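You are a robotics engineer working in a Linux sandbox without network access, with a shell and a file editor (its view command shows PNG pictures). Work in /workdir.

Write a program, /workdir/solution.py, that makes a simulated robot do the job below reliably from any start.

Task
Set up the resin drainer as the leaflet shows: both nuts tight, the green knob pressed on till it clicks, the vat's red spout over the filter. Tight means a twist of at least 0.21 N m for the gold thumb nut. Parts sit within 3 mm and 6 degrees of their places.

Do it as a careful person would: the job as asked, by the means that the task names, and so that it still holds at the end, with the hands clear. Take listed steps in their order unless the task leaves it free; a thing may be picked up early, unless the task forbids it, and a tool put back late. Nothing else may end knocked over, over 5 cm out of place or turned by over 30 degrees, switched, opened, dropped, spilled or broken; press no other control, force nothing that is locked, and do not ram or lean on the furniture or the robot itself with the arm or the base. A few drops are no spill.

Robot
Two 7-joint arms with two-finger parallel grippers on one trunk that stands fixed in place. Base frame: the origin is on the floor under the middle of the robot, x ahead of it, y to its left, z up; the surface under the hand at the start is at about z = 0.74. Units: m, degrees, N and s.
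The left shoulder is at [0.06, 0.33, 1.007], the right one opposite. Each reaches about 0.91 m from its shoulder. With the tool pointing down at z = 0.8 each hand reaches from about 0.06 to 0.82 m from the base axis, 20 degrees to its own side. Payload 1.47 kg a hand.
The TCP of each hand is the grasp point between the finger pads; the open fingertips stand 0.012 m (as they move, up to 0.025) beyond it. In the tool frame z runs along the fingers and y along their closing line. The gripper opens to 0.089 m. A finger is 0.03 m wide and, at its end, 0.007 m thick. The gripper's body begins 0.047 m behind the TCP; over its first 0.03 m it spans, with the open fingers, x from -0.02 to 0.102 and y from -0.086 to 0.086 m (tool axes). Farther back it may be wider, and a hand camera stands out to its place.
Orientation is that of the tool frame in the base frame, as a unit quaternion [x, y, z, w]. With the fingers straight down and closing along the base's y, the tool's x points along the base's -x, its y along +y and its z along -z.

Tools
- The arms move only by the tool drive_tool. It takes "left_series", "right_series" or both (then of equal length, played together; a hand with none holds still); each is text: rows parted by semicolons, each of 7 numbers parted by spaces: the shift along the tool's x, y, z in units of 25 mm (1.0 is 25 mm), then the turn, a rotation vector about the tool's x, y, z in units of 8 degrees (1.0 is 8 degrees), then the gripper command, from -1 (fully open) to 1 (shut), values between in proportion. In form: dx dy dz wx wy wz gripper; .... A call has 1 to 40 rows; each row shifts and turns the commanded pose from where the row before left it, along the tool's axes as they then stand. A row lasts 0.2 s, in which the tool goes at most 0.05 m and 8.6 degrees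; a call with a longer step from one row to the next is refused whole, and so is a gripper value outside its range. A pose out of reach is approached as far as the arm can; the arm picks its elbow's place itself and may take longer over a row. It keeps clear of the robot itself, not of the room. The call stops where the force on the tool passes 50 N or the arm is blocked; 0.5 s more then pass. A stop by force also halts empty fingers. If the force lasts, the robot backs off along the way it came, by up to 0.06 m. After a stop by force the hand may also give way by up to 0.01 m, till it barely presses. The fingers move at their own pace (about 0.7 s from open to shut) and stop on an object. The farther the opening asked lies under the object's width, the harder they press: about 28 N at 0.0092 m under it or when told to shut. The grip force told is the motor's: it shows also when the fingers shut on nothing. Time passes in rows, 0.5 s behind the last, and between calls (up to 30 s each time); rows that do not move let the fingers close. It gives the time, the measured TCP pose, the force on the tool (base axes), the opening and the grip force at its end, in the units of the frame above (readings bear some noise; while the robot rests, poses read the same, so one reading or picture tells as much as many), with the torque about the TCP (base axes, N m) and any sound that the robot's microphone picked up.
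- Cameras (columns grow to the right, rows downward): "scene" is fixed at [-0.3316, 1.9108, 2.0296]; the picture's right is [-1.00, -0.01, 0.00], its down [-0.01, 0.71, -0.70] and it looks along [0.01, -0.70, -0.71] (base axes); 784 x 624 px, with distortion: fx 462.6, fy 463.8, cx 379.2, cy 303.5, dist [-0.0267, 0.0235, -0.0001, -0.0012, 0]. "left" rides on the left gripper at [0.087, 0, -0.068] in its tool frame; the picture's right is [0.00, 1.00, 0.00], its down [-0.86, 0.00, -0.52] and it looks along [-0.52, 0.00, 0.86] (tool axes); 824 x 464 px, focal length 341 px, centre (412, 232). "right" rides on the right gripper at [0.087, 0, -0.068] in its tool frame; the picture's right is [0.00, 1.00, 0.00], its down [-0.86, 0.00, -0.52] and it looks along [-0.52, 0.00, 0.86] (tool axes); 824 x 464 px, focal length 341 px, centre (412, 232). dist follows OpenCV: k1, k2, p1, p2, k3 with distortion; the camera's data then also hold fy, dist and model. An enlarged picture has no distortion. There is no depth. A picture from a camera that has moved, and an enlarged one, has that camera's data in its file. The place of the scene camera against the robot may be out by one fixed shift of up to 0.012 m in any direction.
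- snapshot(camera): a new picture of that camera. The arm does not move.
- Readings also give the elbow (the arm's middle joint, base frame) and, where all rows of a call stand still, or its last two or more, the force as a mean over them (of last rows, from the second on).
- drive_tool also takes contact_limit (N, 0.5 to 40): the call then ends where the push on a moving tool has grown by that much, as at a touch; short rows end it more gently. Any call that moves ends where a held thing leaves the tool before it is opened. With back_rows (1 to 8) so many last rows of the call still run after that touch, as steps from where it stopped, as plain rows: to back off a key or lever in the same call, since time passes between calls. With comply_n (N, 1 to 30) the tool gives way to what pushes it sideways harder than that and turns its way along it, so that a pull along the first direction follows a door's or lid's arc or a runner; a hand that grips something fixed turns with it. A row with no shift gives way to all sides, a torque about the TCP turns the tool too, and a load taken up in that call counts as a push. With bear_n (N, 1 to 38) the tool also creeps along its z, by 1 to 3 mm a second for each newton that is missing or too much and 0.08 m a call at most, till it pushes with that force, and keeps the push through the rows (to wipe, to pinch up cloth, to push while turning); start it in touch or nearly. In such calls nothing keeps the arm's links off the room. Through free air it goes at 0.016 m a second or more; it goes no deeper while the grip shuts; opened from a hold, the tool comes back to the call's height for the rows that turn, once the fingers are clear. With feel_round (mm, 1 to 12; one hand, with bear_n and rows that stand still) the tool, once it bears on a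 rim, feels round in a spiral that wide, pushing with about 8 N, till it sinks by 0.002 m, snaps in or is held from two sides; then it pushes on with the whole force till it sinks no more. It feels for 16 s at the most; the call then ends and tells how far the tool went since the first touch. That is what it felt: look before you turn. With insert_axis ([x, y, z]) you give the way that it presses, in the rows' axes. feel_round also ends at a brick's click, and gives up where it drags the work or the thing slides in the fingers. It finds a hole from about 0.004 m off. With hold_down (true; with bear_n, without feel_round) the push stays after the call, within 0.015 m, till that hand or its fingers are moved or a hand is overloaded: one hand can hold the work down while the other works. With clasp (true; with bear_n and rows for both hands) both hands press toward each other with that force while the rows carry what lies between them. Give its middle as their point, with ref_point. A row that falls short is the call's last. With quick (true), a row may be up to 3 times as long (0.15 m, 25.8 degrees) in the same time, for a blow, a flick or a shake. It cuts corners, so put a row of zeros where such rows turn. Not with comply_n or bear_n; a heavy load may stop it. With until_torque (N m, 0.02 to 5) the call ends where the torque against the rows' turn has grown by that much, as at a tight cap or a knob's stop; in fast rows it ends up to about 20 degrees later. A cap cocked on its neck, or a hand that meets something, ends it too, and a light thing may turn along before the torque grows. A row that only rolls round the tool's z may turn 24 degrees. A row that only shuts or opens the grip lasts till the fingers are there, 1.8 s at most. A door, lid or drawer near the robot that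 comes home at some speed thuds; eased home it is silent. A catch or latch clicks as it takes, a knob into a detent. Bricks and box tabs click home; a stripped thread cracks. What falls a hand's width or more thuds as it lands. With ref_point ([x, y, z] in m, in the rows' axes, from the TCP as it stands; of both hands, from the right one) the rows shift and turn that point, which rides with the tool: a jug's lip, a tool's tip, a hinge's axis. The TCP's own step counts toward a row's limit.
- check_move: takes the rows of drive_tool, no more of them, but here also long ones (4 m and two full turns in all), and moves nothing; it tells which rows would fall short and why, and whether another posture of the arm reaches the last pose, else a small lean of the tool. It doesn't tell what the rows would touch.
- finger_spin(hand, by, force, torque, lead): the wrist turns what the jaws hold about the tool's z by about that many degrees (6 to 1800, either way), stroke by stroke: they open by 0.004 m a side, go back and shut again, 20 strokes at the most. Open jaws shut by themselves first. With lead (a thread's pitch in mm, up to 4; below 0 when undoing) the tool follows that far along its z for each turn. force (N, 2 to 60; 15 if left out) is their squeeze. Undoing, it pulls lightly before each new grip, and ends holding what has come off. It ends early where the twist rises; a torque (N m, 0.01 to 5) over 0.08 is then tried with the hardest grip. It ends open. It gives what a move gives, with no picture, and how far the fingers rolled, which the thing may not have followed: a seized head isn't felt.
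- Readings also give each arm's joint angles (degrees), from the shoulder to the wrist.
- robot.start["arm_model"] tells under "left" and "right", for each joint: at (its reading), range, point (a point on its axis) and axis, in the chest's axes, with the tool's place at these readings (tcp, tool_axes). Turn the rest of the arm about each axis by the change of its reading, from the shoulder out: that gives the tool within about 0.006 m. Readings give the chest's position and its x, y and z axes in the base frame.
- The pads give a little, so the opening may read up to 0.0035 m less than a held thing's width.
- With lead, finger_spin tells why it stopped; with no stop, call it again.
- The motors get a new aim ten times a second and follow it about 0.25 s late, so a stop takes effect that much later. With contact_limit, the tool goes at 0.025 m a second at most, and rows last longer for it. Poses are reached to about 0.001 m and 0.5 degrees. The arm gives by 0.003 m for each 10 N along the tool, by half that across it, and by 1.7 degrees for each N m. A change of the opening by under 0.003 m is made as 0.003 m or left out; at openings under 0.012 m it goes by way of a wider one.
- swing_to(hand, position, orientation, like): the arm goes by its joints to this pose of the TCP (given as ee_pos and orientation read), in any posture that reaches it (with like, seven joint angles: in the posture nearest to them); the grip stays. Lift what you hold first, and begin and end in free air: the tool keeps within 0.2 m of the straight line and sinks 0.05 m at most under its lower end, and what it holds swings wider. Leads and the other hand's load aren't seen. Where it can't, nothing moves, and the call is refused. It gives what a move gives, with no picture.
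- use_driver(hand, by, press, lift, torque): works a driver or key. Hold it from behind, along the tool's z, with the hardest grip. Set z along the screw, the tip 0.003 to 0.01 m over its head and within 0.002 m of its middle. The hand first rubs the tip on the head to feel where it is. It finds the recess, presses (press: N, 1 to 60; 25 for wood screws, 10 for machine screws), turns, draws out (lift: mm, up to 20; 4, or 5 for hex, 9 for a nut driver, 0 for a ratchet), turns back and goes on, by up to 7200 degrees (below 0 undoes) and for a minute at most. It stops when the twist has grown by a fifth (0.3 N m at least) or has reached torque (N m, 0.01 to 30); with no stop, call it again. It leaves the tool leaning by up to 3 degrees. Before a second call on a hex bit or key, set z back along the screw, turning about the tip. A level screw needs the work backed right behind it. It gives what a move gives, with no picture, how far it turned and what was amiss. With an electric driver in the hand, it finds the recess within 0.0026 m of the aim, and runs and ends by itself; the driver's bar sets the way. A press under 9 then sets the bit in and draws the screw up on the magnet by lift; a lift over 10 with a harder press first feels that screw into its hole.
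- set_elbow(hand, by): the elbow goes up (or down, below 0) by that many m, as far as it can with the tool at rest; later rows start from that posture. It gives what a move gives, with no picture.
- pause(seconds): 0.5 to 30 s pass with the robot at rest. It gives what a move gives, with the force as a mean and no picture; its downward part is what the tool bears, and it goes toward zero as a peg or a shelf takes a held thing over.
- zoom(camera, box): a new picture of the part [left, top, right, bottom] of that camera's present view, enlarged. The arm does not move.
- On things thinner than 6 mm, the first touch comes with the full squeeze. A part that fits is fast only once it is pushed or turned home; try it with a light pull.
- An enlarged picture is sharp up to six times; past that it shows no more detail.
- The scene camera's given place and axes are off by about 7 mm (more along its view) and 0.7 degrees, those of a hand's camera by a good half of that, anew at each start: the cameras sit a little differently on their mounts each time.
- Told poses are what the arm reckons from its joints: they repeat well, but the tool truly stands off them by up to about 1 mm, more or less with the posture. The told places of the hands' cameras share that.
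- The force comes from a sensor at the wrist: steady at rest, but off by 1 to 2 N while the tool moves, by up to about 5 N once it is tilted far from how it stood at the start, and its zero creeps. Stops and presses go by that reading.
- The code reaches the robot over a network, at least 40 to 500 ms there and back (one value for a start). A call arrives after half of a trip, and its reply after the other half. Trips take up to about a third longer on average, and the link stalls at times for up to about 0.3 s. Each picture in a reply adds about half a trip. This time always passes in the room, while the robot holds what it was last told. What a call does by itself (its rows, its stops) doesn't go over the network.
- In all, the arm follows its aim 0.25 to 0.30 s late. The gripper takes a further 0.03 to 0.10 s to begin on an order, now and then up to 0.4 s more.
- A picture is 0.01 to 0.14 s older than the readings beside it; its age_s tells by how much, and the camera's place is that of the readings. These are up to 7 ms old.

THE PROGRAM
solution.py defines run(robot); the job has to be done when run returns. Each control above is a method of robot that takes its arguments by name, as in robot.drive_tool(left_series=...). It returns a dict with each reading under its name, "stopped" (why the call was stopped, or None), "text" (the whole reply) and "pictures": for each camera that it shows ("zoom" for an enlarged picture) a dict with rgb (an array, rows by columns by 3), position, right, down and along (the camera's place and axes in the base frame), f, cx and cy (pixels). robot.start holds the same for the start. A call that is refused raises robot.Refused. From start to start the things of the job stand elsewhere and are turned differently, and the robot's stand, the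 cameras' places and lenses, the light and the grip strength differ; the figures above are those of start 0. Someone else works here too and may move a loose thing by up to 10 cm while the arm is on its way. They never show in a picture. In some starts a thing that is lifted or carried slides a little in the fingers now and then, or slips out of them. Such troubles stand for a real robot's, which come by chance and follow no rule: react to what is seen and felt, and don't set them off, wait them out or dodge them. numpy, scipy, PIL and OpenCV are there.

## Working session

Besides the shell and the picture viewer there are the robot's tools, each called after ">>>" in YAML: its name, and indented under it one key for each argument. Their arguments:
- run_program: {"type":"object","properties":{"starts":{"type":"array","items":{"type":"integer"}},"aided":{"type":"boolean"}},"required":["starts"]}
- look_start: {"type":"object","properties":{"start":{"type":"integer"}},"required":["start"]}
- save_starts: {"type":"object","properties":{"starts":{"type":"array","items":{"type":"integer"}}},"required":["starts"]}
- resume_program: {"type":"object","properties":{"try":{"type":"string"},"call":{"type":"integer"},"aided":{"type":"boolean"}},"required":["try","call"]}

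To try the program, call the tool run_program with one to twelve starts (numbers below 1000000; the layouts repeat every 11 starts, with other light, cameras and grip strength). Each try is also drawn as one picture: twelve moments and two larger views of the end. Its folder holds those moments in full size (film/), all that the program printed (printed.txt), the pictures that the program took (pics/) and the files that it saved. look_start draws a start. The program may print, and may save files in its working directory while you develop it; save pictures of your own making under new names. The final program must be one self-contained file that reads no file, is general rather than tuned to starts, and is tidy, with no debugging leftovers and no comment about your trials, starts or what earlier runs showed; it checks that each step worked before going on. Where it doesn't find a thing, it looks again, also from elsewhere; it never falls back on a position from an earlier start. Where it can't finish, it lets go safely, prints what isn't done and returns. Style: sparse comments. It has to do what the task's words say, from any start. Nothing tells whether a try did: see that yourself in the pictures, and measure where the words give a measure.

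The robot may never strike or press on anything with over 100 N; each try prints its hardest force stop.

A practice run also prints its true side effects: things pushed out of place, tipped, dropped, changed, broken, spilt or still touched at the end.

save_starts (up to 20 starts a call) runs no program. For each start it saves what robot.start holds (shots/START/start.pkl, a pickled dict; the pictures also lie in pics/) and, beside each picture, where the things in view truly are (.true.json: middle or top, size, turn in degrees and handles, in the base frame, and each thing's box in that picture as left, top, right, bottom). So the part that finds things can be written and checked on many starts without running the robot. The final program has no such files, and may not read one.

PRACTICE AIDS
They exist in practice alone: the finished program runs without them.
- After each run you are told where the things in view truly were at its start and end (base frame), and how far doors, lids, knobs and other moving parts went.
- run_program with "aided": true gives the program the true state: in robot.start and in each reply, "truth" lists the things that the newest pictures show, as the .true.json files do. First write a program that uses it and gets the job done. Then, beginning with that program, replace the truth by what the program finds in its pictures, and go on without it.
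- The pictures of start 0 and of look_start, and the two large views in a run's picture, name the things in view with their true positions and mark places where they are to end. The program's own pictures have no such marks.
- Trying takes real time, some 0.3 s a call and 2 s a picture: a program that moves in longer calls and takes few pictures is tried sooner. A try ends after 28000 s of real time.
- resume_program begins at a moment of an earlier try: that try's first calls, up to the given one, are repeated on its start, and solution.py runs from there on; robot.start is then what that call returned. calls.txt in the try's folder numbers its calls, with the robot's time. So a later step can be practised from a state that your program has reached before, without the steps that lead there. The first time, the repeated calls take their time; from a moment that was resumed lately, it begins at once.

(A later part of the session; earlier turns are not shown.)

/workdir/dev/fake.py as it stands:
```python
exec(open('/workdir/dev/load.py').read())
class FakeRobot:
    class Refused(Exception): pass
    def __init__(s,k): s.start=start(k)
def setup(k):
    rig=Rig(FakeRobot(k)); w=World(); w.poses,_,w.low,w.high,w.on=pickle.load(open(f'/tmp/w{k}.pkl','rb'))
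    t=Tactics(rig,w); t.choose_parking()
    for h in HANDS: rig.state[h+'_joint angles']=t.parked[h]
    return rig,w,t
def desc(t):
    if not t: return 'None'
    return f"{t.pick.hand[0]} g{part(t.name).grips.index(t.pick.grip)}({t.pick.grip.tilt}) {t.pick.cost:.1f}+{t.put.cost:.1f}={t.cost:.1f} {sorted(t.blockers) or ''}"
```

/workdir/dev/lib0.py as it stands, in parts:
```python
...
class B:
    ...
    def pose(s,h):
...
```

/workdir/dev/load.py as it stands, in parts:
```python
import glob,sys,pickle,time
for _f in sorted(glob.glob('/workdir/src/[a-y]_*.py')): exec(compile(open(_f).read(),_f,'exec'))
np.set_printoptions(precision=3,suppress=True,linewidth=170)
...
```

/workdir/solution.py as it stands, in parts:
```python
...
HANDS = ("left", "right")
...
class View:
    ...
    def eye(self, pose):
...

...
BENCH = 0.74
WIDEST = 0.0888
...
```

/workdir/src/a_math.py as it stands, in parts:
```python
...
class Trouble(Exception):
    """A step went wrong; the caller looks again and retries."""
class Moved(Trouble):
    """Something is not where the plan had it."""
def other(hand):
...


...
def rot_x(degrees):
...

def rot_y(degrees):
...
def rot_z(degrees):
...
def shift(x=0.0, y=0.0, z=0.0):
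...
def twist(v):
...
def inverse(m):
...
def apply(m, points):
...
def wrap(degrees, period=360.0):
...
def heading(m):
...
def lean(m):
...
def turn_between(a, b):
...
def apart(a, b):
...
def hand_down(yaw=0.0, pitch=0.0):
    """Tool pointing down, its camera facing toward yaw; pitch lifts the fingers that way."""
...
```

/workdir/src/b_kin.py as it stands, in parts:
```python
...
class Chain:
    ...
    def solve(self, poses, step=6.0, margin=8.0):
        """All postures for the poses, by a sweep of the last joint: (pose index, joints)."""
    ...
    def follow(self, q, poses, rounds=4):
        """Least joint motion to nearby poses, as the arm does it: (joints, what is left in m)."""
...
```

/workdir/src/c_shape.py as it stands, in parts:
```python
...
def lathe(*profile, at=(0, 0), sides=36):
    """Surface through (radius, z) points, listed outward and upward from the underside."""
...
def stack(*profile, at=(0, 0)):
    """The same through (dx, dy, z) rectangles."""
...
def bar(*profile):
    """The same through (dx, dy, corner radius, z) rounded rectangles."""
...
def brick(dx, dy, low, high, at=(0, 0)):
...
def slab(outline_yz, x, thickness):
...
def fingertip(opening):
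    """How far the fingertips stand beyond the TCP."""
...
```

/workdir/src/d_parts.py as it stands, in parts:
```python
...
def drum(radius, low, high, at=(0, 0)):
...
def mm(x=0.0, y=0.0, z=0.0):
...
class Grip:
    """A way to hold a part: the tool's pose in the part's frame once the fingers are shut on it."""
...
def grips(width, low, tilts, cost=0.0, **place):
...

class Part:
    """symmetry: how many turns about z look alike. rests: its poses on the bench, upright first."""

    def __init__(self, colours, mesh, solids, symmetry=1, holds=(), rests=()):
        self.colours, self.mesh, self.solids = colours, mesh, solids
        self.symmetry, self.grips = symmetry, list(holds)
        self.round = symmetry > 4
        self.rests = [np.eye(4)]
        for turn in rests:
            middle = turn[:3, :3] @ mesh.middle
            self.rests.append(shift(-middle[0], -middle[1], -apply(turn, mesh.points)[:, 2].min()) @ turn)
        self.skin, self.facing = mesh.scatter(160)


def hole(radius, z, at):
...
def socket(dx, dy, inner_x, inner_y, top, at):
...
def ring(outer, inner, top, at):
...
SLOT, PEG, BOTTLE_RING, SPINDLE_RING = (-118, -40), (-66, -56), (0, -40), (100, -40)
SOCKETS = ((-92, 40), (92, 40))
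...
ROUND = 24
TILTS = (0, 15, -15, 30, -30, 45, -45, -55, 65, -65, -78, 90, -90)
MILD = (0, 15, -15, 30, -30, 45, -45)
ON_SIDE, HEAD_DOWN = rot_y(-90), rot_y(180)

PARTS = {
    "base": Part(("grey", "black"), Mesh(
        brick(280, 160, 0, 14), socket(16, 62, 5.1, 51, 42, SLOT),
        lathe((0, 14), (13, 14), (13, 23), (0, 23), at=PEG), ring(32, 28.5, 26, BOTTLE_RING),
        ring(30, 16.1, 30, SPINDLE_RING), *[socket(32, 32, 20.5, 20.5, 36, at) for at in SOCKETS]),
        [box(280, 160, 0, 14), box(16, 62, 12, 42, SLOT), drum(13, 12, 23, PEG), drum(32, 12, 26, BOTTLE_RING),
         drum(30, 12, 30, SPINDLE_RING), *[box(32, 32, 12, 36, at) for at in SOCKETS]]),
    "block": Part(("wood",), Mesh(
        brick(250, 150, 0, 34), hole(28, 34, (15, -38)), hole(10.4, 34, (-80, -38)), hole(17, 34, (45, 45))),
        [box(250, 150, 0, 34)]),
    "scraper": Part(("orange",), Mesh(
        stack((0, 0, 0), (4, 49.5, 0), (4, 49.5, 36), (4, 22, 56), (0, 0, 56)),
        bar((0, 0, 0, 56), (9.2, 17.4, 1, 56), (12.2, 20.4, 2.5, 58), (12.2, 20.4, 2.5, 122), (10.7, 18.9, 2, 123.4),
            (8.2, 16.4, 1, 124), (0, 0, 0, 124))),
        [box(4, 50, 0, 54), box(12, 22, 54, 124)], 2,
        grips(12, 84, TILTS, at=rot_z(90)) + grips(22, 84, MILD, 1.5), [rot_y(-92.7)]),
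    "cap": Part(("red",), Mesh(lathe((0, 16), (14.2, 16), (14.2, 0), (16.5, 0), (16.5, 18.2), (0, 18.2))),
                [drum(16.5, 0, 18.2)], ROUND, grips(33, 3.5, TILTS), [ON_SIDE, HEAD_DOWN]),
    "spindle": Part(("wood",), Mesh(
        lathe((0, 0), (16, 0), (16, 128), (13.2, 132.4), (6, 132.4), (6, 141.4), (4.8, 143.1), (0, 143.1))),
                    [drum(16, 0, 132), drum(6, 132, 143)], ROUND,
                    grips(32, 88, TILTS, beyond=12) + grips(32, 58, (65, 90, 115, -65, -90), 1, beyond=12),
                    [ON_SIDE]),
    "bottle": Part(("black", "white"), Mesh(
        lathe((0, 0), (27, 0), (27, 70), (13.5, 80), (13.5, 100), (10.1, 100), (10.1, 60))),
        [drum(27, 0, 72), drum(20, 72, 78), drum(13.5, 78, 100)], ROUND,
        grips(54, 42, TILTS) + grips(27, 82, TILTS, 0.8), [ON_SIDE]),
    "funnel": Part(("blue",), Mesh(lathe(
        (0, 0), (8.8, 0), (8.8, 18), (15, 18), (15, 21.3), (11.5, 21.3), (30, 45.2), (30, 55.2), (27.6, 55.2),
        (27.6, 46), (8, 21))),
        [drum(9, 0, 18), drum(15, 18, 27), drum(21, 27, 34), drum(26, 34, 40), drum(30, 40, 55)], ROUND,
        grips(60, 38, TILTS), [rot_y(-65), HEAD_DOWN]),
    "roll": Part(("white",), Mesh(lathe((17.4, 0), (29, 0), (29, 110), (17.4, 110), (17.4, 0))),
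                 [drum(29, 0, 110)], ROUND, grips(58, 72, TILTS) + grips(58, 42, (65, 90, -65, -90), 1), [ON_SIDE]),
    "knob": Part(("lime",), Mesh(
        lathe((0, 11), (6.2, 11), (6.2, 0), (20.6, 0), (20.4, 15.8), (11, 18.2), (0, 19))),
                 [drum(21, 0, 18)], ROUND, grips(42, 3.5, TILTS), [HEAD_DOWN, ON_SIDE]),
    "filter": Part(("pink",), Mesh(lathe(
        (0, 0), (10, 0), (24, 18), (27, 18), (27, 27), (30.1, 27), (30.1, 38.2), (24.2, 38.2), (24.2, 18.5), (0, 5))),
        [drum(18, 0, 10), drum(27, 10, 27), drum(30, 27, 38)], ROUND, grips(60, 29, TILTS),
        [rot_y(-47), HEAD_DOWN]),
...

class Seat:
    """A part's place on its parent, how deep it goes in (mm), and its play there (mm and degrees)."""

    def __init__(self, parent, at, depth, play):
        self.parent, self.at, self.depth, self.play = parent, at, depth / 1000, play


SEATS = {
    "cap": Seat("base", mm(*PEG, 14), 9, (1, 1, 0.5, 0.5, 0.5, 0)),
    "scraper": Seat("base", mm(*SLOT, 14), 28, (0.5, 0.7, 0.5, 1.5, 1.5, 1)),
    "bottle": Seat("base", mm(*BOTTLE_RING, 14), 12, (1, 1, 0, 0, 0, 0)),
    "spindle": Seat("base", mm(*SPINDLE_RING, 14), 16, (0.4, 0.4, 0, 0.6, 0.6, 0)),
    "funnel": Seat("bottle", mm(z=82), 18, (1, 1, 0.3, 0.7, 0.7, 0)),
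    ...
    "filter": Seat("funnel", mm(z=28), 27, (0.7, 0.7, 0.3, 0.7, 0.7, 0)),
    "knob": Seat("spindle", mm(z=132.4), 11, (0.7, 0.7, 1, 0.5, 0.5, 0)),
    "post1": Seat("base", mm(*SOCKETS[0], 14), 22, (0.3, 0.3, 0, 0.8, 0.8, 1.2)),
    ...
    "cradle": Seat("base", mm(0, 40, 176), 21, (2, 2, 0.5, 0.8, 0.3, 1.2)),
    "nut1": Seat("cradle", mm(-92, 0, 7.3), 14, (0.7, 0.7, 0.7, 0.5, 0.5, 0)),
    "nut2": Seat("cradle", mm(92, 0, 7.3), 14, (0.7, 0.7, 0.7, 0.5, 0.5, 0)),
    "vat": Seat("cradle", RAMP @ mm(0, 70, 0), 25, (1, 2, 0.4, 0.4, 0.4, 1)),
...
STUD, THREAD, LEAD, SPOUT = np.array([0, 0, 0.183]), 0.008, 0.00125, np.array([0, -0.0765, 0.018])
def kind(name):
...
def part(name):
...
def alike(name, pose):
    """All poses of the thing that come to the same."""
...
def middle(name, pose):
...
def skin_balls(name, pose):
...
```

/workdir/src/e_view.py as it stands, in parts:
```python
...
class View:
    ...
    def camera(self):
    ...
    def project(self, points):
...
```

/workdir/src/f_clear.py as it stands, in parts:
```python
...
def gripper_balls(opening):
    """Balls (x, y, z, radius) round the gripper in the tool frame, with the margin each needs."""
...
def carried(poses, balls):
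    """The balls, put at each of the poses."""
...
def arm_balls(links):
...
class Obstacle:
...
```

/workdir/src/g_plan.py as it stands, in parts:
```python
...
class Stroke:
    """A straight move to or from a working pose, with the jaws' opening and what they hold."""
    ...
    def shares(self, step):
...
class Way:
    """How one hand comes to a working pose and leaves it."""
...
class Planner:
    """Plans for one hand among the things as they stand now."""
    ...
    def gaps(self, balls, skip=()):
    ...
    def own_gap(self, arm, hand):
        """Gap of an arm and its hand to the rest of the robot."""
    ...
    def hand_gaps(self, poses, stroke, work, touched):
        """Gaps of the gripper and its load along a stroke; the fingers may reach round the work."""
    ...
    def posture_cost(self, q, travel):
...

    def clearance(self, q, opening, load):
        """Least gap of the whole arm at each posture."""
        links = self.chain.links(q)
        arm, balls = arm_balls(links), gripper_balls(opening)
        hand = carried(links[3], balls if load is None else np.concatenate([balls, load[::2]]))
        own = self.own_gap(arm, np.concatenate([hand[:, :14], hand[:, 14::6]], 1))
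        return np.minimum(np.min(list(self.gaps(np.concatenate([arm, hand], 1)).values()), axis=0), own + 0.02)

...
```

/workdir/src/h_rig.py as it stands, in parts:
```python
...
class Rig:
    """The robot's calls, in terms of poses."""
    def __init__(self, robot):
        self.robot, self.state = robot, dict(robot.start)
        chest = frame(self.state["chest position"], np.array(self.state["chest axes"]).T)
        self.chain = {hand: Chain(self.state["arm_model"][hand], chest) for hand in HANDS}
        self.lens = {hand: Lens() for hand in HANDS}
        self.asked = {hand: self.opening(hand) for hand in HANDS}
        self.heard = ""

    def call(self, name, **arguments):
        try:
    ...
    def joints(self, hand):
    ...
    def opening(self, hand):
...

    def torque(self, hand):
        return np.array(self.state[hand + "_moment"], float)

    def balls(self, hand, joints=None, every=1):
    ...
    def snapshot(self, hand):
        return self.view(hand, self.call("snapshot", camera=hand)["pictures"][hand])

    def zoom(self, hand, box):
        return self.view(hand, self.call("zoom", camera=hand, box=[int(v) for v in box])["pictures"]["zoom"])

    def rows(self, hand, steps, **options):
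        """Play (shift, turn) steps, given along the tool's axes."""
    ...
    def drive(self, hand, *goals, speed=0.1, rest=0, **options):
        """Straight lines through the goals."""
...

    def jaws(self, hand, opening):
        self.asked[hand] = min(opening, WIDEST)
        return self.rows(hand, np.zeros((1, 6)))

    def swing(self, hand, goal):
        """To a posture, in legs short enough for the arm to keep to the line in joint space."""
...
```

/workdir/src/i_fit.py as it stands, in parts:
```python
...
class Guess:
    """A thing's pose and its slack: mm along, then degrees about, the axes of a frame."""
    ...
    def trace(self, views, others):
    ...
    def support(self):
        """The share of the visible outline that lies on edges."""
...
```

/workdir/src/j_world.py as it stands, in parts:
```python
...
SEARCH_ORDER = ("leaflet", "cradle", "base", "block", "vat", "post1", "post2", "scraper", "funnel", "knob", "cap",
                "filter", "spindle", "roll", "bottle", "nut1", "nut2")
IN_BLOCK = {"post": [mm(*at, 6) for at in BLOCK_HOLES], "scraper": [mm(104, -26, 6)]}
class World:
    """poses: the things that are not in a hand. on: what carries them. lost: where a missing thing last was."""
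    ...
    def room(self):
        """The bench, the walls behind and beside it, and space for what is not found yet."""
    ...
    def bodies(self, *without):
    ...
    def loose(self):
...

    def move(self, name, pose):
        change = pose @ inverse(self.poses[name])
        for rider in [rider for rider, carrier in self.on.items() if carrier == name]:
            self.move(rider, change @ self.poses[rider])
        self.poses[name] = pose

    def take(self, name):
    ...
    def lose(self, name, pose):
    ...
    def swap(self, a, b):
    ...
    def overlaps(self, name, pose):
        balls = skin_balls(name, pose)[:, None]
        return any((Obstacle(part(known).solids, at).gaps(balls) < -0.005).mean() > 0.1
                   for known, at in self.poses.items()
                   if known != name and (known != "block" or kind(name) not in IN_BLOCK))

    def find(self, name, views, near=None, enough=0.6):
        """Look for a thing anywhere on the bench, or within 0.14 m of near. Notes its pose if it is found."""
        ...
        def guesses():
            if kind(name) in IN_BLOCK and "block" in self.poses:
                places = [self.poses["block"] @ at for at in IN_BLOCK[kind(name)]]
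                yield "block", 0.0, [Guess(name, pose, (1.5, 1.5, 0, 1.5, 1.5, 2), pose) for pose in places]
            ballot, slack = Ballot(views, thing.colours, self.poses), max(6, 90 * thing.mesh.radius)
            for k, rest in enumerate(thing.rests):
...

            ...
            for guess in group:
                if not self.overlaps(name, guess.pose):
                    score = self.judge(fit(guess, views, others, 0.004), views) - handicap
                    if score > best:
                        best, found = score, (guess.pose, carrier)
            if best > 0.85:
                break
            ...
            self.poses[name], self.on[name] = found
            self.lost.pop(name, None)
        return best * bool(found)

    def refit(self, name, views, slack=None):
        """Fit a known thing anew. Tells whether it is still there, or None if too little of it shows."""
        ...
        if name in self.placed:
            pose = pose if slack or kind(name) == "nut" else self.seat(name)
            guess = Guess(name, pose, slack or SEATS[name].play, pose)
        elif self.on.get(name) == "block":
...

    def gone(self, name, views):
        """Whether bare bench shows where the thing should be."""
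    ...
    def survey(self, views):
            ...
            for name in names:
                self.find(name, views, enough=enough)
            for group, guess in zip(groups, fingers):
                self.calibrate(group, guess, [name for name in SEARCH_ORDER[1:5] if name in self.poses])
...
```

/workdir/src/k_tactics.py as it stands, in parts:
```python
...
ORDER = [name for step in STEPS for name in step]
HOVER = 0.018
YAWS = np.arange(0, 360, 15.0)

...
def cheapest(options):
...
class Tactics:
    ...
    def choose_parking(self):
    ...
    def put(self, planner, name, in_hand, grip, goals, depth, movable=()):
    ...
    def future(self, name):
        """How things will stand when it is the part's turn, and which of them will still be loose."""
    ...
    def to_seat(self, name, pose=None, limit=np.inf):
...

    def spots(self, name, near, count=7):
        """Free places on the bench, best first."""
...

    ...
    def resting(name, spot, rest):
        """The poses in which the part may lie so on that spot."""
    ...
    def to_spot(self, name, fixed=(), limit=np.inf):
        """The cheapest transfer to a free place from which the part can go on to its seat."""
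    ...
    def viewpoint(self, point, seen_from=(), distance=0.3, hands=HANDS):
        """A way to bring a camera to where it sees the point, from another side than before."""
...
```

View /tmp/m.png

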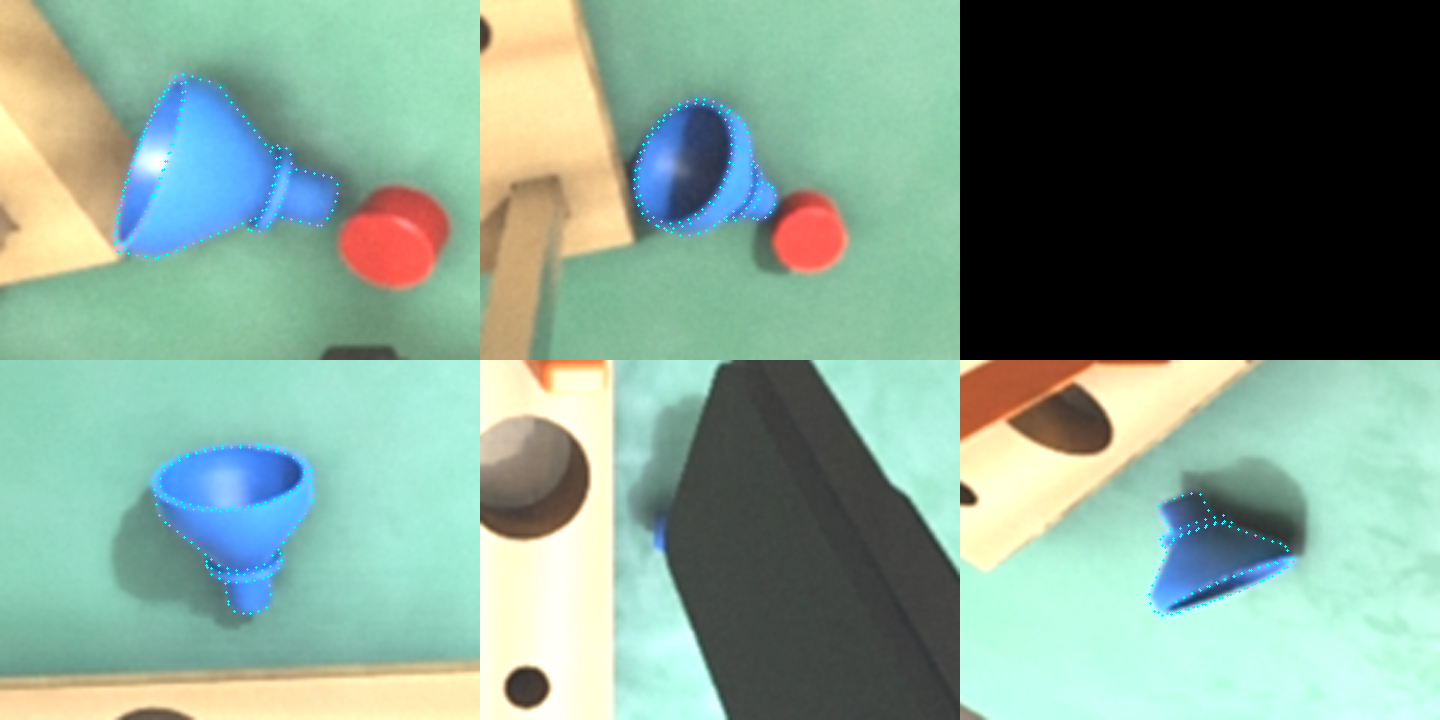

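```bash
cd /workdir && python3 - <<'E'
s=open('/workdir/src/d_parts.py').read()
a=s.index('PARTS = {'); b=s.index('class Seat:')
new='''PARTS = {
    "base": Part(
        ("grey", "black"),
        [brick(280, 160, 0, 14), socket(16, 62, 5.1, 51, 42, SLOT), lathe((0, 14), (13, 14), (13, 23), (0, 23), at=PEG),
         ring(32, 28.5, 26, BOTTLE_RING), ring(30, 16.1, 30, SPINDLE_RING),
         *[socket(32, 32, 20.5, 20.5, 36, at) for at in SOCKETS]],
        [box(280, 160, 0, 14), box(16, 62, 12, 42, SLOT), drum(13, 12, 23, PEG), drum(32, 12, 26, BOTTLE_RING),
         drum(30, 12, 30, SPINDLE_RING), *[box(32, 32, 12, 36, at) for at in SOCKETS]]),
    "block": Part(
        ("wood",),
        [brick(250, 150, 0, 34), hole(28, 34, (15, -38)), hole(10.4, 34, (-80, -38)), hole(17, 34, (45, 45))],
        [box(250, 150, 0, 34)]),
    "scraper": Part(
        ("orange",),
        [stack((0, 0, 0), (4, 49.5, 0), (4, 49.5, 36), (4, 22, 56), (0, 0, 56)),
         bar((0, 0, 0, 56), (9.2, 17.4, 1, 56), (12.2, 20.4, 2.5, 58), (12.2, 20.4, 2.5, 122),
             (10.7, 18.9, 2, 123.4), (8.2, 16.4, 1, 124), (0, 0, 0, 124))],
        [box(4, 50, 0, 54), box(12, 21, 54, 124)], 2,
        grips(12, 84, TILTS, at=rot_z(90)) + grips(20.4, 84, MILD, 1.5)
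        + grips(20.4, 64, (45, -45, 65, -65, 90, -90), 1.5, beyond=-8), [rot_y(-92)]),
    "cap": Part(
        ("red",), [lathe((0, 16), (14.2, 16), (14.2, 0), (16.5, 0), (16.5, 18.2), (0, 18.2))],
        [drum(16.5, 0, 18.2)], ROUND, grips(33, 3.5, TILTS) + shallow(33, 2), [ON_SIDE, HEAD_DOWN]),
    "spindle": Part(
        ("wood",), [lathe((0, 0), (16, 0), (16, 128), (13.2, 132.4), (6, 132.4), (6, 141.4), (4.8, 143.1), (0, 143.1))],
        [drum(16, 0, 132), drum(6, 132, 143)], ROUND,
        grips(32, 88, TILTS, beyond=12) + shallow(32, 72) + grips(32, 58, STEEP, 1, beyond=7), [ON_SIDE]),
    "bottle": Part(
        ("black", "white"), [lathe((0, 0), (27, 0), (27, 70), (13.5, 80), (13.5, 100), (10.1, 100), (10.1, 60))],
        [drum(27, 0, 72), drum(20, 72, 78), drum(13.5, 78, 100)], ROUND,
        grips(54, 42, TILTS) + grips(27, 82, TILTS, 0.8), [ON_SIDE]),
    "funnel": Part(
        ("blue",),
        [lathe((0, 0), (8.8, 0), (8.8, 18), (15, 18), (15, 21.3), (11.5, 21.3), (30, 45.2), (30, 55.2), (27.6, 55.2),
               (27.6, 46), (8, 21))],
        [drum(9, 0, 18), drum(15, 18, 27), drum(21, 27, 34), drum(26, 34, 40), drum(30, 40, 55)], ROUND,
        grips(60, 38, TILTS) + shallow(60, 33) + grips(30, -8, (65, -65), 1, beyond=7), [rot_y(-65), HEAD_DOWN]),
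    "roll": Part(
        ("white",), [lathe((17.4, 0), (29, 0), (29, 110), (17.4, 110), (17.4, 0))], [drum(29, 0, 110)], ROUND,
        grips(58, 72, TILTS) + grips(58, 42, STEEP, 1), [ON_SIDE]),
    "knob": Part(
        ("lime",), [lathe((0, 11), (6.2, 11), (6.2, 0), (20.6, 0), (20.4, 15.8), (11, 18.2), (0, 19))],
        [drum(21, 0, 18)], ROUND, grips(41.5, 3.5, TILTS) + shallow(41.5, 2), [HEAD_DOWN, ON_SIDE]),
    "filter": Part(
        ("pink",),
        [lathe((0, 0), (10, 0), (24, 18), (27, 18), (27, 27), (30.1, 27), (30.1, 38.2), (24.2, 38.2), (24.2, 18.5),
               (0, 5))],
        [drum(18, 0, 10), drum(27, 10, 27), drum(30, 27, 38)], ROUND, grips(60, 29, TILTS), [rot_y(-47), HEAD_DOWN]),
    "post": Part(
        ("wood", "grey", "black"),
        [brick(19.6, 19.6, 0, 161.8), lathe((0, 161.8), (3.7, 161.8), (3.7, 183), (0, 183), sides=18)],
        [box(20, 20, 0, 162), drum(4, 162, 184)], 4,
        grips(20, 126, TILTS, beyond=7) + grips(20, 85, (45, -45, *STEEP), 1, beyond=-4), [ON_SIDE]),
    "cradle": Part(
        ("yellow",),
        [brick(214, 36, 0, 7.3)] + [piece for s in (1, -1) for piece in (
            hole(4.5, 7.3, (s * 92, 0)), brick(5, 27, 7.3, 55, (s * 49.5, 0)),
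            slab([(-60, 0), (45, 0), (45, 58.3), (-60, 9.4)], s * 28.5, 13),
            slab([(-74, 0), (-60, 0), (-60, 9.4), (-65.8, 20), (-74, 18.5)], s * 28.5, 13))],
        [box(214, 36, 0, 7.3)] + [solid for s in (1, -1) for solid in (
            box(5, 27, 0, 55, (s * 49.5, 0)), box(13, 14, 0, 20, (s * 28.5, -67)),
            box(13, 35, 0, 25, (s * 28.5, -42.5)), box(13, 35, 0, 42, (s * 28.5, -7.5)),
            box(13, 35, 0, 58, (s * 28.5, 27.5)))], 1,
        [grip for yaw in (90, 270) for grip in grips(70, 14, MILD, at=mm(0, 32) @ rot_z(yaw), beyond=0)]
        + [grip for yaw in (0, 180) for grip in grips(36, 2.5, (0,), 1.0, at=rot_z(yaw))]
        + [grip for yaw in (90, 270) for s in (1, -1)
           for grip in grips(13, 22, MILD, 1.5, at=mm(s * 28.5, 30) @ rot_z(yaw), beyond=0)]),
    "nut": Part(
        ("wood", "yellow", "orange"), [lathe((4, 0), (8, 0), (8, 5), (13.9, 5), (13.9, 14.3), (4, 14.3), (4, 0))],
        [drum(14, 0, 14)], ROUND, grips(27.3, 3, TILTS) + shallow(27.3, 2), [ON_SIDE]),
    "vat": Part(
        ("black", "grey"),
        [stack((0, 0, 0), (92, 140, 0), (92, 140, 27.2), (68, 116, 27.2), (68, 116, 3.3), (0, 0, 3.3)),
         brick(28, 13, 14, 18, (0, -76.5))],
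        [box(92, 140, 0, 3.3), box(26, 13, 12, 22, (0, -76.5))]
        + [solid for s in (1, -1) for solid in (box(12, 140, 0, 27, (s * 40, 0)), box(92, 12, 0, 27, (0, s * 64)))], 1,
        [grip for yaw in (0, 180) for grip in grips(12, 7, (0, 15, -15), 0.5, at=mm(0, 64) @ rot_z(yaw), beyond=0)]
        + [grip for yaw in (90, 270) for s in (1, -1) for y, cost in ((30, 0.2), (0, 0), (-30, 0.2)) for grip in grips(
            12, 7, (0, 25, -25, 45, -45, 55, -55), cost, at=mm(s * 40, y) @ rot_z(yaw), beyond=0)],
        [HEAD_DOWN]),
    "leaflet": Part(
        ("white",), [slab([(-100, 2), (-98, 2), (50, 260), (48, 260)], 0, 421)],
        [box(430, 20, 0, 308, under=mm(0, -97) @ rot_x(-29.5)), box(430, 200, 0, 25), box(430, 130, 0, 140, (0, 35))]),
    "fingers": Part(
        ("black",),
        [np.array(line) * [1, s, 1] for s in (1, -1) for line in (
            [(-14.4, 44.45, -25), (-14.4, 44.45, 10.9), (13, 44.45, 10.9)],
            [(14.25, 47, 11.4), (14.25, 52.4, 11.4), (14.25, 52.4, 0)], [(12.2, 55.2, -4), (12.2, 55.2, -23)])], []),
}


'''
s=s[:a]+new+s[b:]
s=s.replace('''    def __init__(self, colours, mesh, solids, symmetry=1, holds=(), rests=()):
        self.colours, self.mesh, self.solids = colours, mesh, solids
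''','''    def __init__(self, colours, pieces, solids, symmetry=1, holds=(), rests=()):
        mesh = (Mesh if solids else Wire)(*pieces)
        self.colours, self.mesh, self.solids = colours, mesh, solids
''').replace('''class Part:''','''def shallow(width, low):
    """Grips that reach only just past the axis, for a part that lies on its side."""
    return grips(width, low, (45, -45, 55, -55), 1.0, beyond=3)


class Part:''').replace('''MILD = (0, 15, -15, 30, -30, 45, -45)
''','''MILD, STEEP = TILTS[:7], (65, -65, 90, -90)
''').replace('''            middle = turn[:3, :3] @ mesh.middle
            self.rests.append(shift(-middle[0], -middle[1], ''','''            x, y, _ = turn[:3, :3] @ mesh.middle
            self.rests.append(shift(-x, -y, ''')
open('/workdir/src/d_parts.py','w').write(s)
E
cat > src/l_worker.py <<'E'
# ---------------------------------------------------------------- looking, taking and putting

SURVEY = (("left", (0.44, 0.36, 1.10), (0,), -15), ("right", (0.40, -0.25, 1.10), (0,), -15),
          ("right", (0.60, -0.38, 1.10), (90, -90), -25), ("right", (0.74, -0.17, 1.11), (180,), -35),
          ("right", (0.36, -0.33, 1.12), (120, 150, 180, 210, 240), 0), ("left", (0.60, 0.10, 1.10), (90, -90), -25),
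          ("left", (0.77, 0.30, 1.10), (180,), -38))
HOPS = [(0, 0), (0, 0)] + [(r * np.cos(a), r * np.sin(a)) for r, turn in ((0.0012, 0), (0.0024, 0.8))
                           for a in turn + np.pi * np.array([0, 1, 0.5, 1.5])]


class Hold:
    """A part in a hand: its pose in the tool frame, and where it came from."""

    def __init__(self, name, hand, grip, pose, opening, origin, carrier):
        self.name, self.hand, self.grip, self.pose = name, hand, grip, pose
        self.opening, self.origin, self.carrier = opening, origin, carrier


class Worker:
    def __init__(self, robot):
        self.rig, self.world, self.held = Rig(robot), World(), None
        self.tactics = Tactics(self.rig, self.world)

    def travel(self, hand, joints, opening=None, park=True):
        rig = self.rig
        if park:
            self.park(other(hand))
        if opening is not None and opening < rig.asked[hand]:
            rig.jaws(hand, opening)
        load = skin_balls(self.held.name, self.held.pose) if self.held and self.held.hand == hand else None
        route = Planner(rig, hand, self.world.room(), self.world.poses).route(joints, rig.opening(hand), load)
        if route is None:
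            raise Trouble(f"there is no free route for the {hand} arm")
        for posture in route:
            rig.swing(hand, posture)
            self.feel()
        if opening is not None and opening > rig.asked[hand]:
            rig.jaws(hand, opening)

    def park(self, hand):
        parked = self.tactics.parked.get(hand)
        if parked is not None and np.abs(self.rig.joints(hand) - parked)[:6].max() > 8:
            parked[6] = np.clip(self.rig.joints(hand)[6], parked[6] - 20, parked[6] + 20).clip(-150, 150)
            self.travel(hand, parked, park=False)

    def sweep(self):
        """Pictures of the whole bench from above."""
        views = []
        for hand, place, yaws, pitch in SURVEY:
            planner = Planner(self.rig, hand, self.world.room(), self.world.poses, self.tactics.parked.get(other(hand)))
            way = planner.way(shift(*place) @ hand_down(yaws, pitch), Stroke(), Stroke())
            if way:
                try:
                    self.travel(hand, way.joints, WIDEST)
                except Trouble as trouble:
                    print(trouble)
                views.append(self.rig.snapshot(hand))
        return views

    def survey(self):
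        first = [self.rig.view(hand, self.rig.state["pictures"][hand]) for hand in HANDS]
        self.world.survey(first + self.sweep())
        self.tactics.choose_parking()

    def search(self, name):
        """Look for a missing thing: round where it was from several sides, then everywhere."""
        near, views = self.world.lost[name], []
        for _ in range(3 if near is not None else 0):
            way = self.tactics.viewpoint(np.array([*near[:2], BENCH + 0.03]), [view.camera[:3, 3] for view in views])
            if way:
                self.travel(way.hand, way.joints)
                views.append(self.rig.snapshot(way.hand))
                if self.world.find(name, views, near, 0.85 if len(views) == 1 else 0.65):
                    return
        if not self.world.find(name, views + self.sweep(), enough=0.5):
            raise Trouble(f"the {kind(name)} is nowhere to be seen")

    def picture(self, hand, close=None):
        """A picture with the held part fitted in it; an enlarged one round close, if that is given."""
        rig = self.rig
        if close is None:
            view = rig.snapshot(hand)
        else:
            view = rig.zoom(hand, close, 0.045)
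        if self.held:
            self.fit_held(view)
            view.screens.append((part(self.held.name).mesh, view.tool @ self.held.pose))
        return view

    def fit_held(self, view):
        """Follow the part in the fingers, where it may have slid or turned."""
        held, others = self.held, self.world.bodies()
        still, slid = (fit(Guess(held.name, view.tool @ held.pose, slack, view.tool @ shift(0, 0, 0.012)), [view], others)
                       for slack in ((0.7, 0.3, 0.25, 0.4, 1.0, 0.4), (4, 0.5, 5, 0.5, 6, 0.5)))
        best = slid if slid.support() > max(still.support() + 0.12, 0.5) else still
        held.pose = inverse(view.tool) @ best.pose

    def look(self, hand, *names, around=False):
        """Bring the named things up to date, and with around also the others that are in view."""
        world, view = self.world, self.picture(hand)
        changed = []
        for name in dict.fromkeys([*names, *(world.poses if around else ())]):
            if name not in world.poses or name == "leaflet" or (name in world.placed and name not in names):
                continue
            before = world.poses[name]
            close = np.linalg.norm(middle(name, before) - view.tool[:3, 3]) < 0.15 + part(name).mesh.radius
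            there = world.refit(name, [view]) if close or name in names else None
            if name not in world.placed and (there is False and name in names or not there and world.gone(name, [view])):
                world.follow(name, [view])
                changed.append(name)
        if changed:
            raise Moved(f"the {kind(changed[0])} is not where it was")
        return view

    def feel(self):
        """Check that the held part is still between the fingers."""
        held = self.held
        if held and self.rig.opening(held.hand) < held.opening - max(0.006, 0.2 * held.opening):
            self.held = None
            self.world.lose(held.name, self.rig.tool(held.hand) @ held.pose)
            raise Moved(f"the {kind(held.name)} has slipped out of the fingers")

    def reach(self, name, way):
        """Bring the open fingers round a part, aiming anew from each picture."""
        rig, world, hand = self.rig, self.world, way.hand
        offset = inverse(world.poses[name]) @ way.pose
        self.travel(hand, way.joints, way.come.opening)
        start = rig.tool(hand)
        try:
            for share in (0.4, 0.0):
                self.look(hand, name, around=share > 0)
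                goal = way.come.poses(world.poses[name] @ offset, share)
                if rig.drive(hand, goal, speed=0.025, contact_limit=6)["stopped"]:
                    world.follow(name, [self.picture(hand)])
                    raise Trouble(f"the fingers met something on their way to the {kind(name)}")
            self.look(hand, name)
            if apart(rig.tool(hand), world.poses[name] @ offset) > 0.0018:
                rig.drive(hand, world.poses[name] @ offset, speed=0.02, contact_limit=6)
        except Trouble:
            rig.drive(hand, start, contact_limit=15)
            raise
        return start

    def pick(self, name, way):
        rig, world, hand, grip = self.rig, self.world, way.hand, way.grip
        start = self.reach(name, way)
        rig.jaws(hand, max(0.0, grip.width - 0.015))
        if not -0.004 - 0.004 * (name == "roll") < rig.opening(hand) - grip.width < 0.003:
            rig.jaws(hand, grip.wide)
            rig.drive(hand, start, contact_limit=15)
            world.follow(name, [self.picture(hand)])
            raise Trouble(f"the fingers did not close properly on the {kind(name)}")
        tool, carrier = rig.tool(hand), world.on.get(name)
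        origin = world.take(name)
        in_hand = inverse(tool) @ origin
        self.held = Hold(name, hand, grip, centred(name, in_hand, grip), rig.opening(hand), origin, carrier)
        self.picture(hand)
        rig.drive(hand, way.go.poses(tool, 1), speed=0.04)
        self.feel()

    def height(self, goal):
        """How far the held part is above a goal."""
        return (self.rig.tool(self.held.hand) @ self.held.pose)[2, 3] - goal[2, 3]

    def carry(self, goal, **options):
        """Move the held part straight to a pose."""
        stopped = self.rig.drive(self.held.hand, goal @ inverse(self.held.pose), **options)["stopped"]
        self.feel()
        return stopped

    def lower(self, goal, depth, limit=5):
        """Down past the rim and on till the part rests. Tells how far above the goal it is then."""
        if not (depth and self.carry(shift(0, 0, depth - 0.005) @ goal, speed=0.008, contact_limit=limit)):
            if self.height(goal) < 0.016 or not self.carry(shift(0, 0, 0.006) @ goal, speed=0.02, contact_limit=limit):
                self.carry(shift(0, 0, -0.003 - 0.0006 * limit) @ goal, speed=0.012, contact_limit=limit)
        return self.height(goal)

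    def hover(self, goals, depth):
        """Bring the held part over one of the goals. Tells the way and which goal it is."""
        held = self.held
        way = self.tactics.put(self.tactics.planner(held.hand), held.name, held.pose, held.grip, goals, depth)
        if not way:
            raise Trouble(f"the {kind(held.name)} can't be put there as it is held")
        self.travel(held.hand, way.joints)
        return way

    def release(self, way):
        held, rig = self.held, self.rig
        self.world.poses[held.name] = rig.tool(held.hand) @ held.pose
        self.held = None
        rig.jaws(held.hand, held.grip.loose)
        rig.drive(held.hand, way.go.poses(rig.tool(held.hand), 1), speed=0.06)

    def set_down(self, goals, depth=0.0):
        """Put the held part on the bench, or back into the block."""
        held, world = self.held, self.world
        way = self.hover(goals, depth)
        goal = goals[way.index]
        self.look(held.hand, around=True)
        self.carry(shift(0, 0, depth + 0.005) @ goal, speed=0.025, contact_limit=5)
        if self.lower(goal, depth) > 0.005:
            self.carry(shift(0, 0, depth + HOVER) @ goal, speed=0.04)
            raise Trouble(f"the {kind(held.name)} met something as it was set down")
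        self.release(way)
        world.poses[held.name], world.on[held.name] = goal, "block" if depth else None
        self.look(held.hand, held.name)

    def put_away(self):
        """Free the hand after a mishap."""
        held, world = self.held, self.world
        options = [(alike(held.name, held.origin), SEATS[held.name].depth)] * (held.carrier == "block")
        near = self.rig.tool(held.hand)[:3, 3]
        options += [(self.tactics.resting(held.name, spot, rest), 0.0)
                    for rest in part(held.name).rests[held.name == "scraper":] for spot in self.tactics.spots(held.name, near)]
        for goals, depth in options:
            if self.tactics.put(self.tactics.planner(held.hand), held.name, held.pose, held.grip, goals, depth):
                return self.set_down(goals, depth)
        raise Trouble(f"there is no place to set the {kind(held.name)} down")

    def insert(self):
        """Put the held part into its seat, and let go only once it is all the way in."""
        held, world = self.held, self.world
        name, hand = held.name, held.hand
        depth = SEATS[name].depth - THREAD * (kind(name) == "nut")
        way = self.hover(alike(name, world.entry(name)), depth)
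        for hop in HOPS:
            self.look(hand, *world.under(name), around=True)
            for _ in range(3):
                before = alike(name, world.entry(name))[way.index] @ inverse(held.pose)
                self.carry(shift(*hop, depth + 0.005) @ before @ held.pose, speed=0.025, contact_limit=5)
                self.look_closely(depth)
                goal = shift(*hop, 0) @ alike(name, world.entry(name))[way.index]
                off = (self.rig.tool(hand) @ held.pose - goal)[:2, 3]
                if np.linalg.norm(off) < 0.0015:
                    break
                self.carry(shift(0, 0, depth + 0.012) @ goal, speed=0.04)
            self.carry(shift(0, 0, depth + 0.003) @ goal, speed=0.025)
            height = self.lower(goal, depth)
            if SEATED < height < depth - 0.003:
                height = self.lower(goal, 0, 11)
            if height < SEATED:
                break
            self.carry(shift(0, 0, depth + HOVER) @ goal, speed=0.03)
        else:
            raise Trouble(f"the {kind(name)} does not go into its place")
        if name == "vat":
            self.carry(self.rig.tool(hand) @ held.pose @ mm(0, -7), speed=0.008, contact_limit=2.5)
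        self.release(way)
        world.placed.add(name)
        world.on[name] = SEATS[name].parent
        self.confirm(hand, name)

    def look_closely(self, depth):
        """An enlarged picture of the part's lower end and of what it goes into."""
        held, world = self.held, self.world
        if held.name in ("cradle", "vat"):
            return self.look(held.hand, *world.under(held.name))
        view = self.picture(held.hand, world.entry(held.name)[:3, 3] + Z * depth)
        world.refit(world.under(held.name)[-1], [view], (1, 1, 0, 0, 0, 0.1))

    def confirm(self, hand, name):
        """See that a part which was let go sits where it belongs."""
        world = self.world
        view = self.look(hand, *world.under(name))
        if world.refit(name, [view], (2, 2, 2, 1.5, 1.5, 2)) is False or not world.sits(name):
            world.lose(name, world.poses[name])
            raise Trouble(f"the {kind(name)} does not sit right")


def centred(name, in_hand, grip):
    """The part's pose in the tool frame once the pads have squared and centred it."""
    ideal = inverse(alike(name, np.eye(4)) @ grip.pose)
    ideal = ideal[np.argmax([np.trace(pose[:3, :3].T @ in_hand[:3, :3]) for pose in ideal])]
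    pads = np.array([0, 0, fingertip(grip.width) - 0.012])
    x, _, z = apply(in_hand @ inverse(ideal), pads[None])[0]
    about_y = np.degrees(turn_between(np.eye(4), in_hand @ inverse(ideal))[1])
    return shift(x, 0, z) @ rot_y(about_y) @ shift(*-pads) @ ideal
E
cat > src/m_job.py <<'E'
# ---------------------------------------------------------------- the job

TIGHT = 0.28
FASTENED = ("knob", "nut1", "nut2")


class Job(Worker):
    def __init__(self, robot):
        super().__init__(robot)
        self.fast, self.checked = set(), {}

    def done(self, name):
        return name in self.world.placed and (name in self.fast or name not in FASTENED)

    def next_part(self):
        return next((name for name in ORDER if not self.done(name)), None)

    def fetch(self, transfer, fixed=()):
        """Clear the way for a transfer, or if it is clear take the part. Tells whether it is in the hand."""
        name, pick = transfer.name, transfer.pick
        if transfer.blockers:
            self.set_aside(min(transfer.blockers, key=ORDER.index), (*fixed, name))
            return False
        key = (kind(name), pick.hand, pick.grip)
        self.tactics.shunned[key] = self.tactics.shunned.get(key, 0) + 0.5
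        self.pick(name, pick)
        return True

    def set_aside(self, name, fixed=(), transfer=None):
        transfer = transfer or self.tactics.to_spot(name, fixed)
        if not transfer:
            raise Trouble(f"the {kind(name)} can't be moved")
        if self.fetch(transfer, fixed):
            self.set_down(alike(name, transfer.goal))

    def boxed_in(self, name):
        """A later part that could not be taken any more once this one is in place."""
        world, tactics = self.world, self.tactics
        for later in world.loose():
            if later != name and apart(self.checked.get(later, np.eye(4)), world.poses[later]) > 0.01:
                if tactics.reachable(later, *tactics.future(later)):
                    self.checked[later] = world.poses[later]
                elif not tactics.reachable(later, {**world.poses, name: world.seat(name)}, world.loose()):
                    return later if tactics.reachable(later, world.poses, world.loose()) else None

    def install(self, name):
        world, tactics = self.world, self.tactics
        twin = kind(name) + "2"
        if twin != name and twin in world.loose():
            first = tactics.to_seat(name)
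            world.swap(name, twin)
            if cheapest([first, tactics.to_seat(name)]) is first:
                world.swap(name, twin)
        early = self.boxed_in(name)
        if early:
            self.checked[early] = world.poses[early]
            return self.set_aside(early)
        direct = tactics.to_seat(name)
        if not direct or direct.cost > 6:
            staged = tactics.to_spot(name, limit=direct.cost - 3 if direct else np.inf)
            if staged or not direct:
                return self.set_aside(name, (), staged)
        if self.fetch(direct):
            self.insert()

    def press_knob(self):
        rig, world = self.rig, self.world
        way = self.tactics.press(world.poses["knob"] @ mm(z=19))
        if not way:
            raise Trouble("the knob can't be pressed from any side")
        offset = inverse(world.poses["knob"]) @ way.pose
        self.travel(way.hand, way.joints, 0.0)
        self.look(way.hand, "base", "roll", "knob")
        goal, rig.heard = world.poses["knob"] @ offset, ""
        rig.drive(way.hand, shift(0, 0, 0.005) @ goal, contact_limit=5)
        for force in (16, 26, 36):
            rig.drive(way.hand, shift(0, 0, -0.03) @ goal, speed=0.008, contact_limit=force)
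            if rig.clicked():
                self.fast.add("knob")
                break
        rig.drive(way.hand, way.go.poses(goal, 1), speed=0.06)
        if "knob" not in self.fast:
            raise Trouble("the knob has not clicked")
        self.confirm(way.hand, "knob")

    def screw(self, name):
        """Run a nut down stroke by stroke, then tighten it while reading the twist."""
        rig, world = self.rig, self.world
        way, sweep = self.tactics.wrench(name)
        if not way:
            raise Trouble("the nut can't be turned from any side")
        hand, grip = way.hand, way.grip
        offset = inverse(world.poses[name]) @ way.pose
        self.reach(name, way)
        try:
            turned = 0.0
            while turned < 4000:
                nut, rest = world.poses[name], world.seat(name)[2, 3]
                rig.drive(hand, nut @ offset, speed=0.02)
                rig.jaws(hand, grip.width - 0.015)
                if abs(rig.opening(hand) - grip.width) > 0.003:
                    raise Trouble("the fingers did not close properly on the nut")
                sink = min(LEAD * sweep / 360, max(0.0, nut[2, 3] - rest))
                went, firm = rig.circle(hand, nut[:3, 3], -sweep, -sink, until_torque=0.12)
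                if firm:
                    more, twist_now = self.tighten(hand, nut[:3, 3], sweep + went)
                    went += more
                    if twist_now >= TIGHT:
                        self.fast.add(name)
                        return
                turned -= went
                rig.jaws(hand, grip.loose)
                rig.circle(hand, nut[:3, 3], -went, 0.0)
                world.poses[name] = shift(0, 0, sink * went / sweep) @ nut
                self.look(hand, "cradle", name)
            raise Trouble("the nut does not get tight")
        finally:
            rig.jaws(hand, grip.loose)
            rig.drive(hand, way.go.poses(rig.tool(hand), 1), speed=0.06)

    def tighten(self, hand, centre, room):
        """Turn on in small steps till the twist is enough or the stroke ends. Tells the turn and the twist."""
        rig, went, twist_now = self.rig, 0.0, 0.0
        zero = rig.twist_about(hand, centre)
        while twist_now < TIGHT and room + went > 2:
            went += rig.circle(hand, centre, -min(room + went, 4 if twist_now > 0.1 else 8), 0.0, step=2)[0]
            twist_now = rig.twist_about(hand, centre) - zero
        return went, twist_now

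    def step(self):
        """Do the next thing that needs doing."""
        world, name = self.world, self.next_part()
        self.fast &= world.placed
        if self.held:
            self.put_away()
        elif world.lost:
            self.search(min(world.lost, key=SEARCH_ORDER.index))
        elif name not in world.placed:
            self.install(name)
        elif name == "knob":
            self.press_knob()
        else:
            self.screw(name)

    def work(self):
        mishaps = {}
        self.survey()
        while self.next_part():
            name = self.next_part()
            try:
                self.step()
                mishaps[name] = mishaps.get(name, 0) + 0.5
            except Trouble as trouble:
                print(f"{trouble}; trying again")
                mishaps[name] = mishaps.get(name, 0) + (0.5 if isinstance(trouble, Moved) else 1)
            if mishaps[name] > 10:
                return

    def finish(self):
        """Let go of whatever is held and bring the hands clear."""
        for action in [self.put_away] * bool(self.held) + [lambda hand=hand: self.park(hand) for hand in HANDS]:
            try:
                action()
            except Trouble as trouble:
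                print(trouble)


def run(robot):
    job = Job(robot)
    try:
        job.work()
    finally:
        job.finish()
        missing = [name for name in ORDER if not job.done(name)]
        print("Not done: " + ", ".join(missing) if missing else "The drainer is set up.")
E
python3 - <<'E'
def sub(f,a,b,n=1):
    f='/workdir/src/'+f; s=open(f).read(); assert s.count(a)>=1,(f,a); open(f,'w').write(s.replace(a,b,n))
sub('h_rig.py','''    def zoom(self, hand, box):
        return self.view(hand, self.call("zoom", camera=hand, box=[int(v) for v in box])["pictures"]["zoom"])
''','''    def zoom(self, hand, point, half):
        """An enlarged picture of what lies within half (m) of a point, in the view that the hand has now."""
        last = self.last[hand]
        uv, depth = last.project(apply(last.tool @ inverse(self.tool(hand)), point[None])[0])
        size = np.clip(half * last.f / depth[0], last.size[1] / 11, last.size[1] / 2) * last.size / last.size[1]
        centre = np.clip(uv, size, last.size - size)
        box = [int(v) for v in (*centre - size, *centre + size)]
        return self.view(hand, self.call("zoom", camera=hand, box=box)["pictures"]["zoom"])
''')
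sub('h_rig.py','''        return self.view(hand, self.call("snapshot", camera=hand)["pictures"][hand])
''','''        self.last[hand] = self.view(hand, self.call("snapshot", camera=hand)["pictures"][hand])
        return self.last[hand]
''')
sub('h_rig.py','''        self.heard = ""

''','''        self.heard, self.last = "", {}

''')
sub('h_rig.py','''    def torque(self, hand):
        return np.array(self.state[hand + "_moment"], float)
''','''    def twist_about(self, hand, centre):
        """The torque on the tool about the upright through a point."""
        return self.state[hand + "_moment"][2] + np.cross(self.tool(hand)[:3, 3] - centre, self.force(hand))[2]

    def clicked(self):
        return "snap" in self.heard or "click" in self.heard
''')
sub('h_rig.py','''    def jaws(self''','''    def circle(self, hand, centre, degrees, rise, step=None, **options):
        """Turn the tool about the upright through centre. Tells how far it went, and whether it was stopped."""
        start = self.tool(hand)
        upright = lean(start) > 177 and np.linalg.norm(start[:2, 3] - centre[:2]) < 0.003
        count = int(abs(degrees) / (step or (18 if upright else 7))) + 1
        if upright:
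            row = np.array([0, 0, -rise, 0, 0, -np.radians(degrees)]) / count
        else:
            move = inverse(start) @ shift(*centre + Z * rise / count) @ rot_z(degrees / count) @ shift(*-centre) @ start
            row = np.concatenate([move[:3, 3], turn_between(np.eye(4), move)])
        for first in range(0, count, 40):
            stopped = self.rows(hand, [row] * min(40, count - first), **options)["stopped"]
            if stopped:
                break
        went = heading(self.tool(hand) @ inverse(start))
        return degrees / 2 + wrap(went - degrees / 2), bool(stopped)

    def jaws(self''')
sub('j_world.py','''    def move(self, name, pose):''','''    def entry(self, name):
        """The pose to lower a part to, so that it meets the mouth of its seat."""
        seat, depth = self.seat(name), SEATS[name].depth
        if name == "vat":
            return seat @ mm(0, 3.5)
        if name == "cradle":
            a, b = (apply(self.poses[post], STUD[None])[0] for post in ("post1", "post2"))
            return shift(*(a + b)[:2] / 2, seat[2, 3]) @ rot_z(np.degrees(np.arctan2(*(b - a)[1::-1])))
        if kind(name) == "nut":
            return shift(*apply(self.poses["post" + name[-1]], STUD[None])[0, :2], seat[2, 3] + THREAD)
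        return shift(*(seat @ shift(0, 0, depth))[:2, 3], seat[2, 3]) @ rot_z(heading(self.poses["base"]))

    def under(self, name):
        """What a part rests on, from the base up."""
        if name == "base":
            return []
        posts = ["post1", "post2"] if name == "cradle" else ["post" + name[-1]] if kind(name) == "nut" else []
        return self.under(SEATS[name].parent)[:1 if kind(name) in ("nut", "vat") else 3] + [SEATS[name].parent] + posts

    def sits(self, name):
        off = inverse(self.seat(name)) @ self.poses[name]
        highest = 0.0035 + THREAD * (kind(name) == "nut")
        return np.linalg.norm(off[:2, 3]) < 0.005 and -0.004 < off[2, 3] < highest and lean(off) < 6

    def move(self, name, pose):''')
sub('j_world.py','''    def refit(self''','''    def follow(self, name, views):
        """Find a thing that has left its place, or note it as lost."""
        old = self.poses[name]
        if self.find(name, views, middle(name, old), 0.8):
            new, self.poses[name] = self.poses[name], old
            self.move(name, new)
        else:
            self.lose(name, old)

    def refit(self''')
sub('j_world.py','''            if kind(name) in IN_BLOCK and "block" in self.poses:''','''            parent = SEATS[name].parent if name in SEATS else None
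            if self.lost.get(name) is not None and (parent in self.placed or parent == "base" and parent in self.poses):
                seat = self.entry(name) if kind(name) == "nut" else self.seat(name)
                yield parent, 0.0, [Guess(name, seat, (2, 2, 2, 1.5, 1.5, 2), seat)]
            if kind(name) in IN_BLOCK and "block" in self.poses:''')
sub('j_world.py','''                if not self.overlaps(name, guess.pose):''','''                if carrier or not self.overlaps(name, guess.pose):''')
sub('j_world.py','''                    if score > best:
                        best, found = score, (guess.pose, carrier)''','''                    if score > best and not (carrier and self.taken(name, guess.pose)):
                        best, found = score, (guess.pose, carrier)''')
sub('j_world.py','''            self.lost.pop(name, None)
''','''            self.lost.pop(name, None)
            if found[1] not in (None, "block") and self.sits(name):
                self.placed.add(name)
''')
sub('j_world.py','''        return any((Obstacle(part(known).solids, at).gaps(balls) < -0.005).mean() > 0.1
                   for known, at in self.poses.items()
                   if known != name and (known != "block" or kind(name) not in IN_BLOCK))
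''','''        return any((Obstacle(part(known).solids, at).gaps(balls) < -0.005).mean() > 0.1 for known, at in self.poses.items())

    def taken(self, name, pose):
        return any(kind(known) == kind(name) and apart(at, pose) < 0.015 for known, at in self.poses.items())
''')
sub('j_world.py','''                self.find(name, views, enough=enough)
''','''                self.find(name, views, enough=0.3 if name == "leaflet" else enough)
''')
sub('k_tactics.py','''HOVER = 0.018
''','''HOVER, SEATED = 0.018, 0.0028
''')
sub('k_tactics.py','''    def spots(self''','''    def reachable(self, name, poses, movable):
        planners = [self.planner(hand, poses) for hand in HANDS]
        movable = [loose for loose in movable if loose != name]
        return any(self.pick(planner, name, poses[name], grip, movable) for grip in part(name).grips for planner in planners)

    def press(self, top):
        """A way to bring the tips of the shut fingers down on a point."""
        tilts = np.array(MILD)
        tips = [Grip(0, 0, tilt, beyond=15 / np.tan(np.radians(abs(tilt) or 90))).pose for tilt in tilts]
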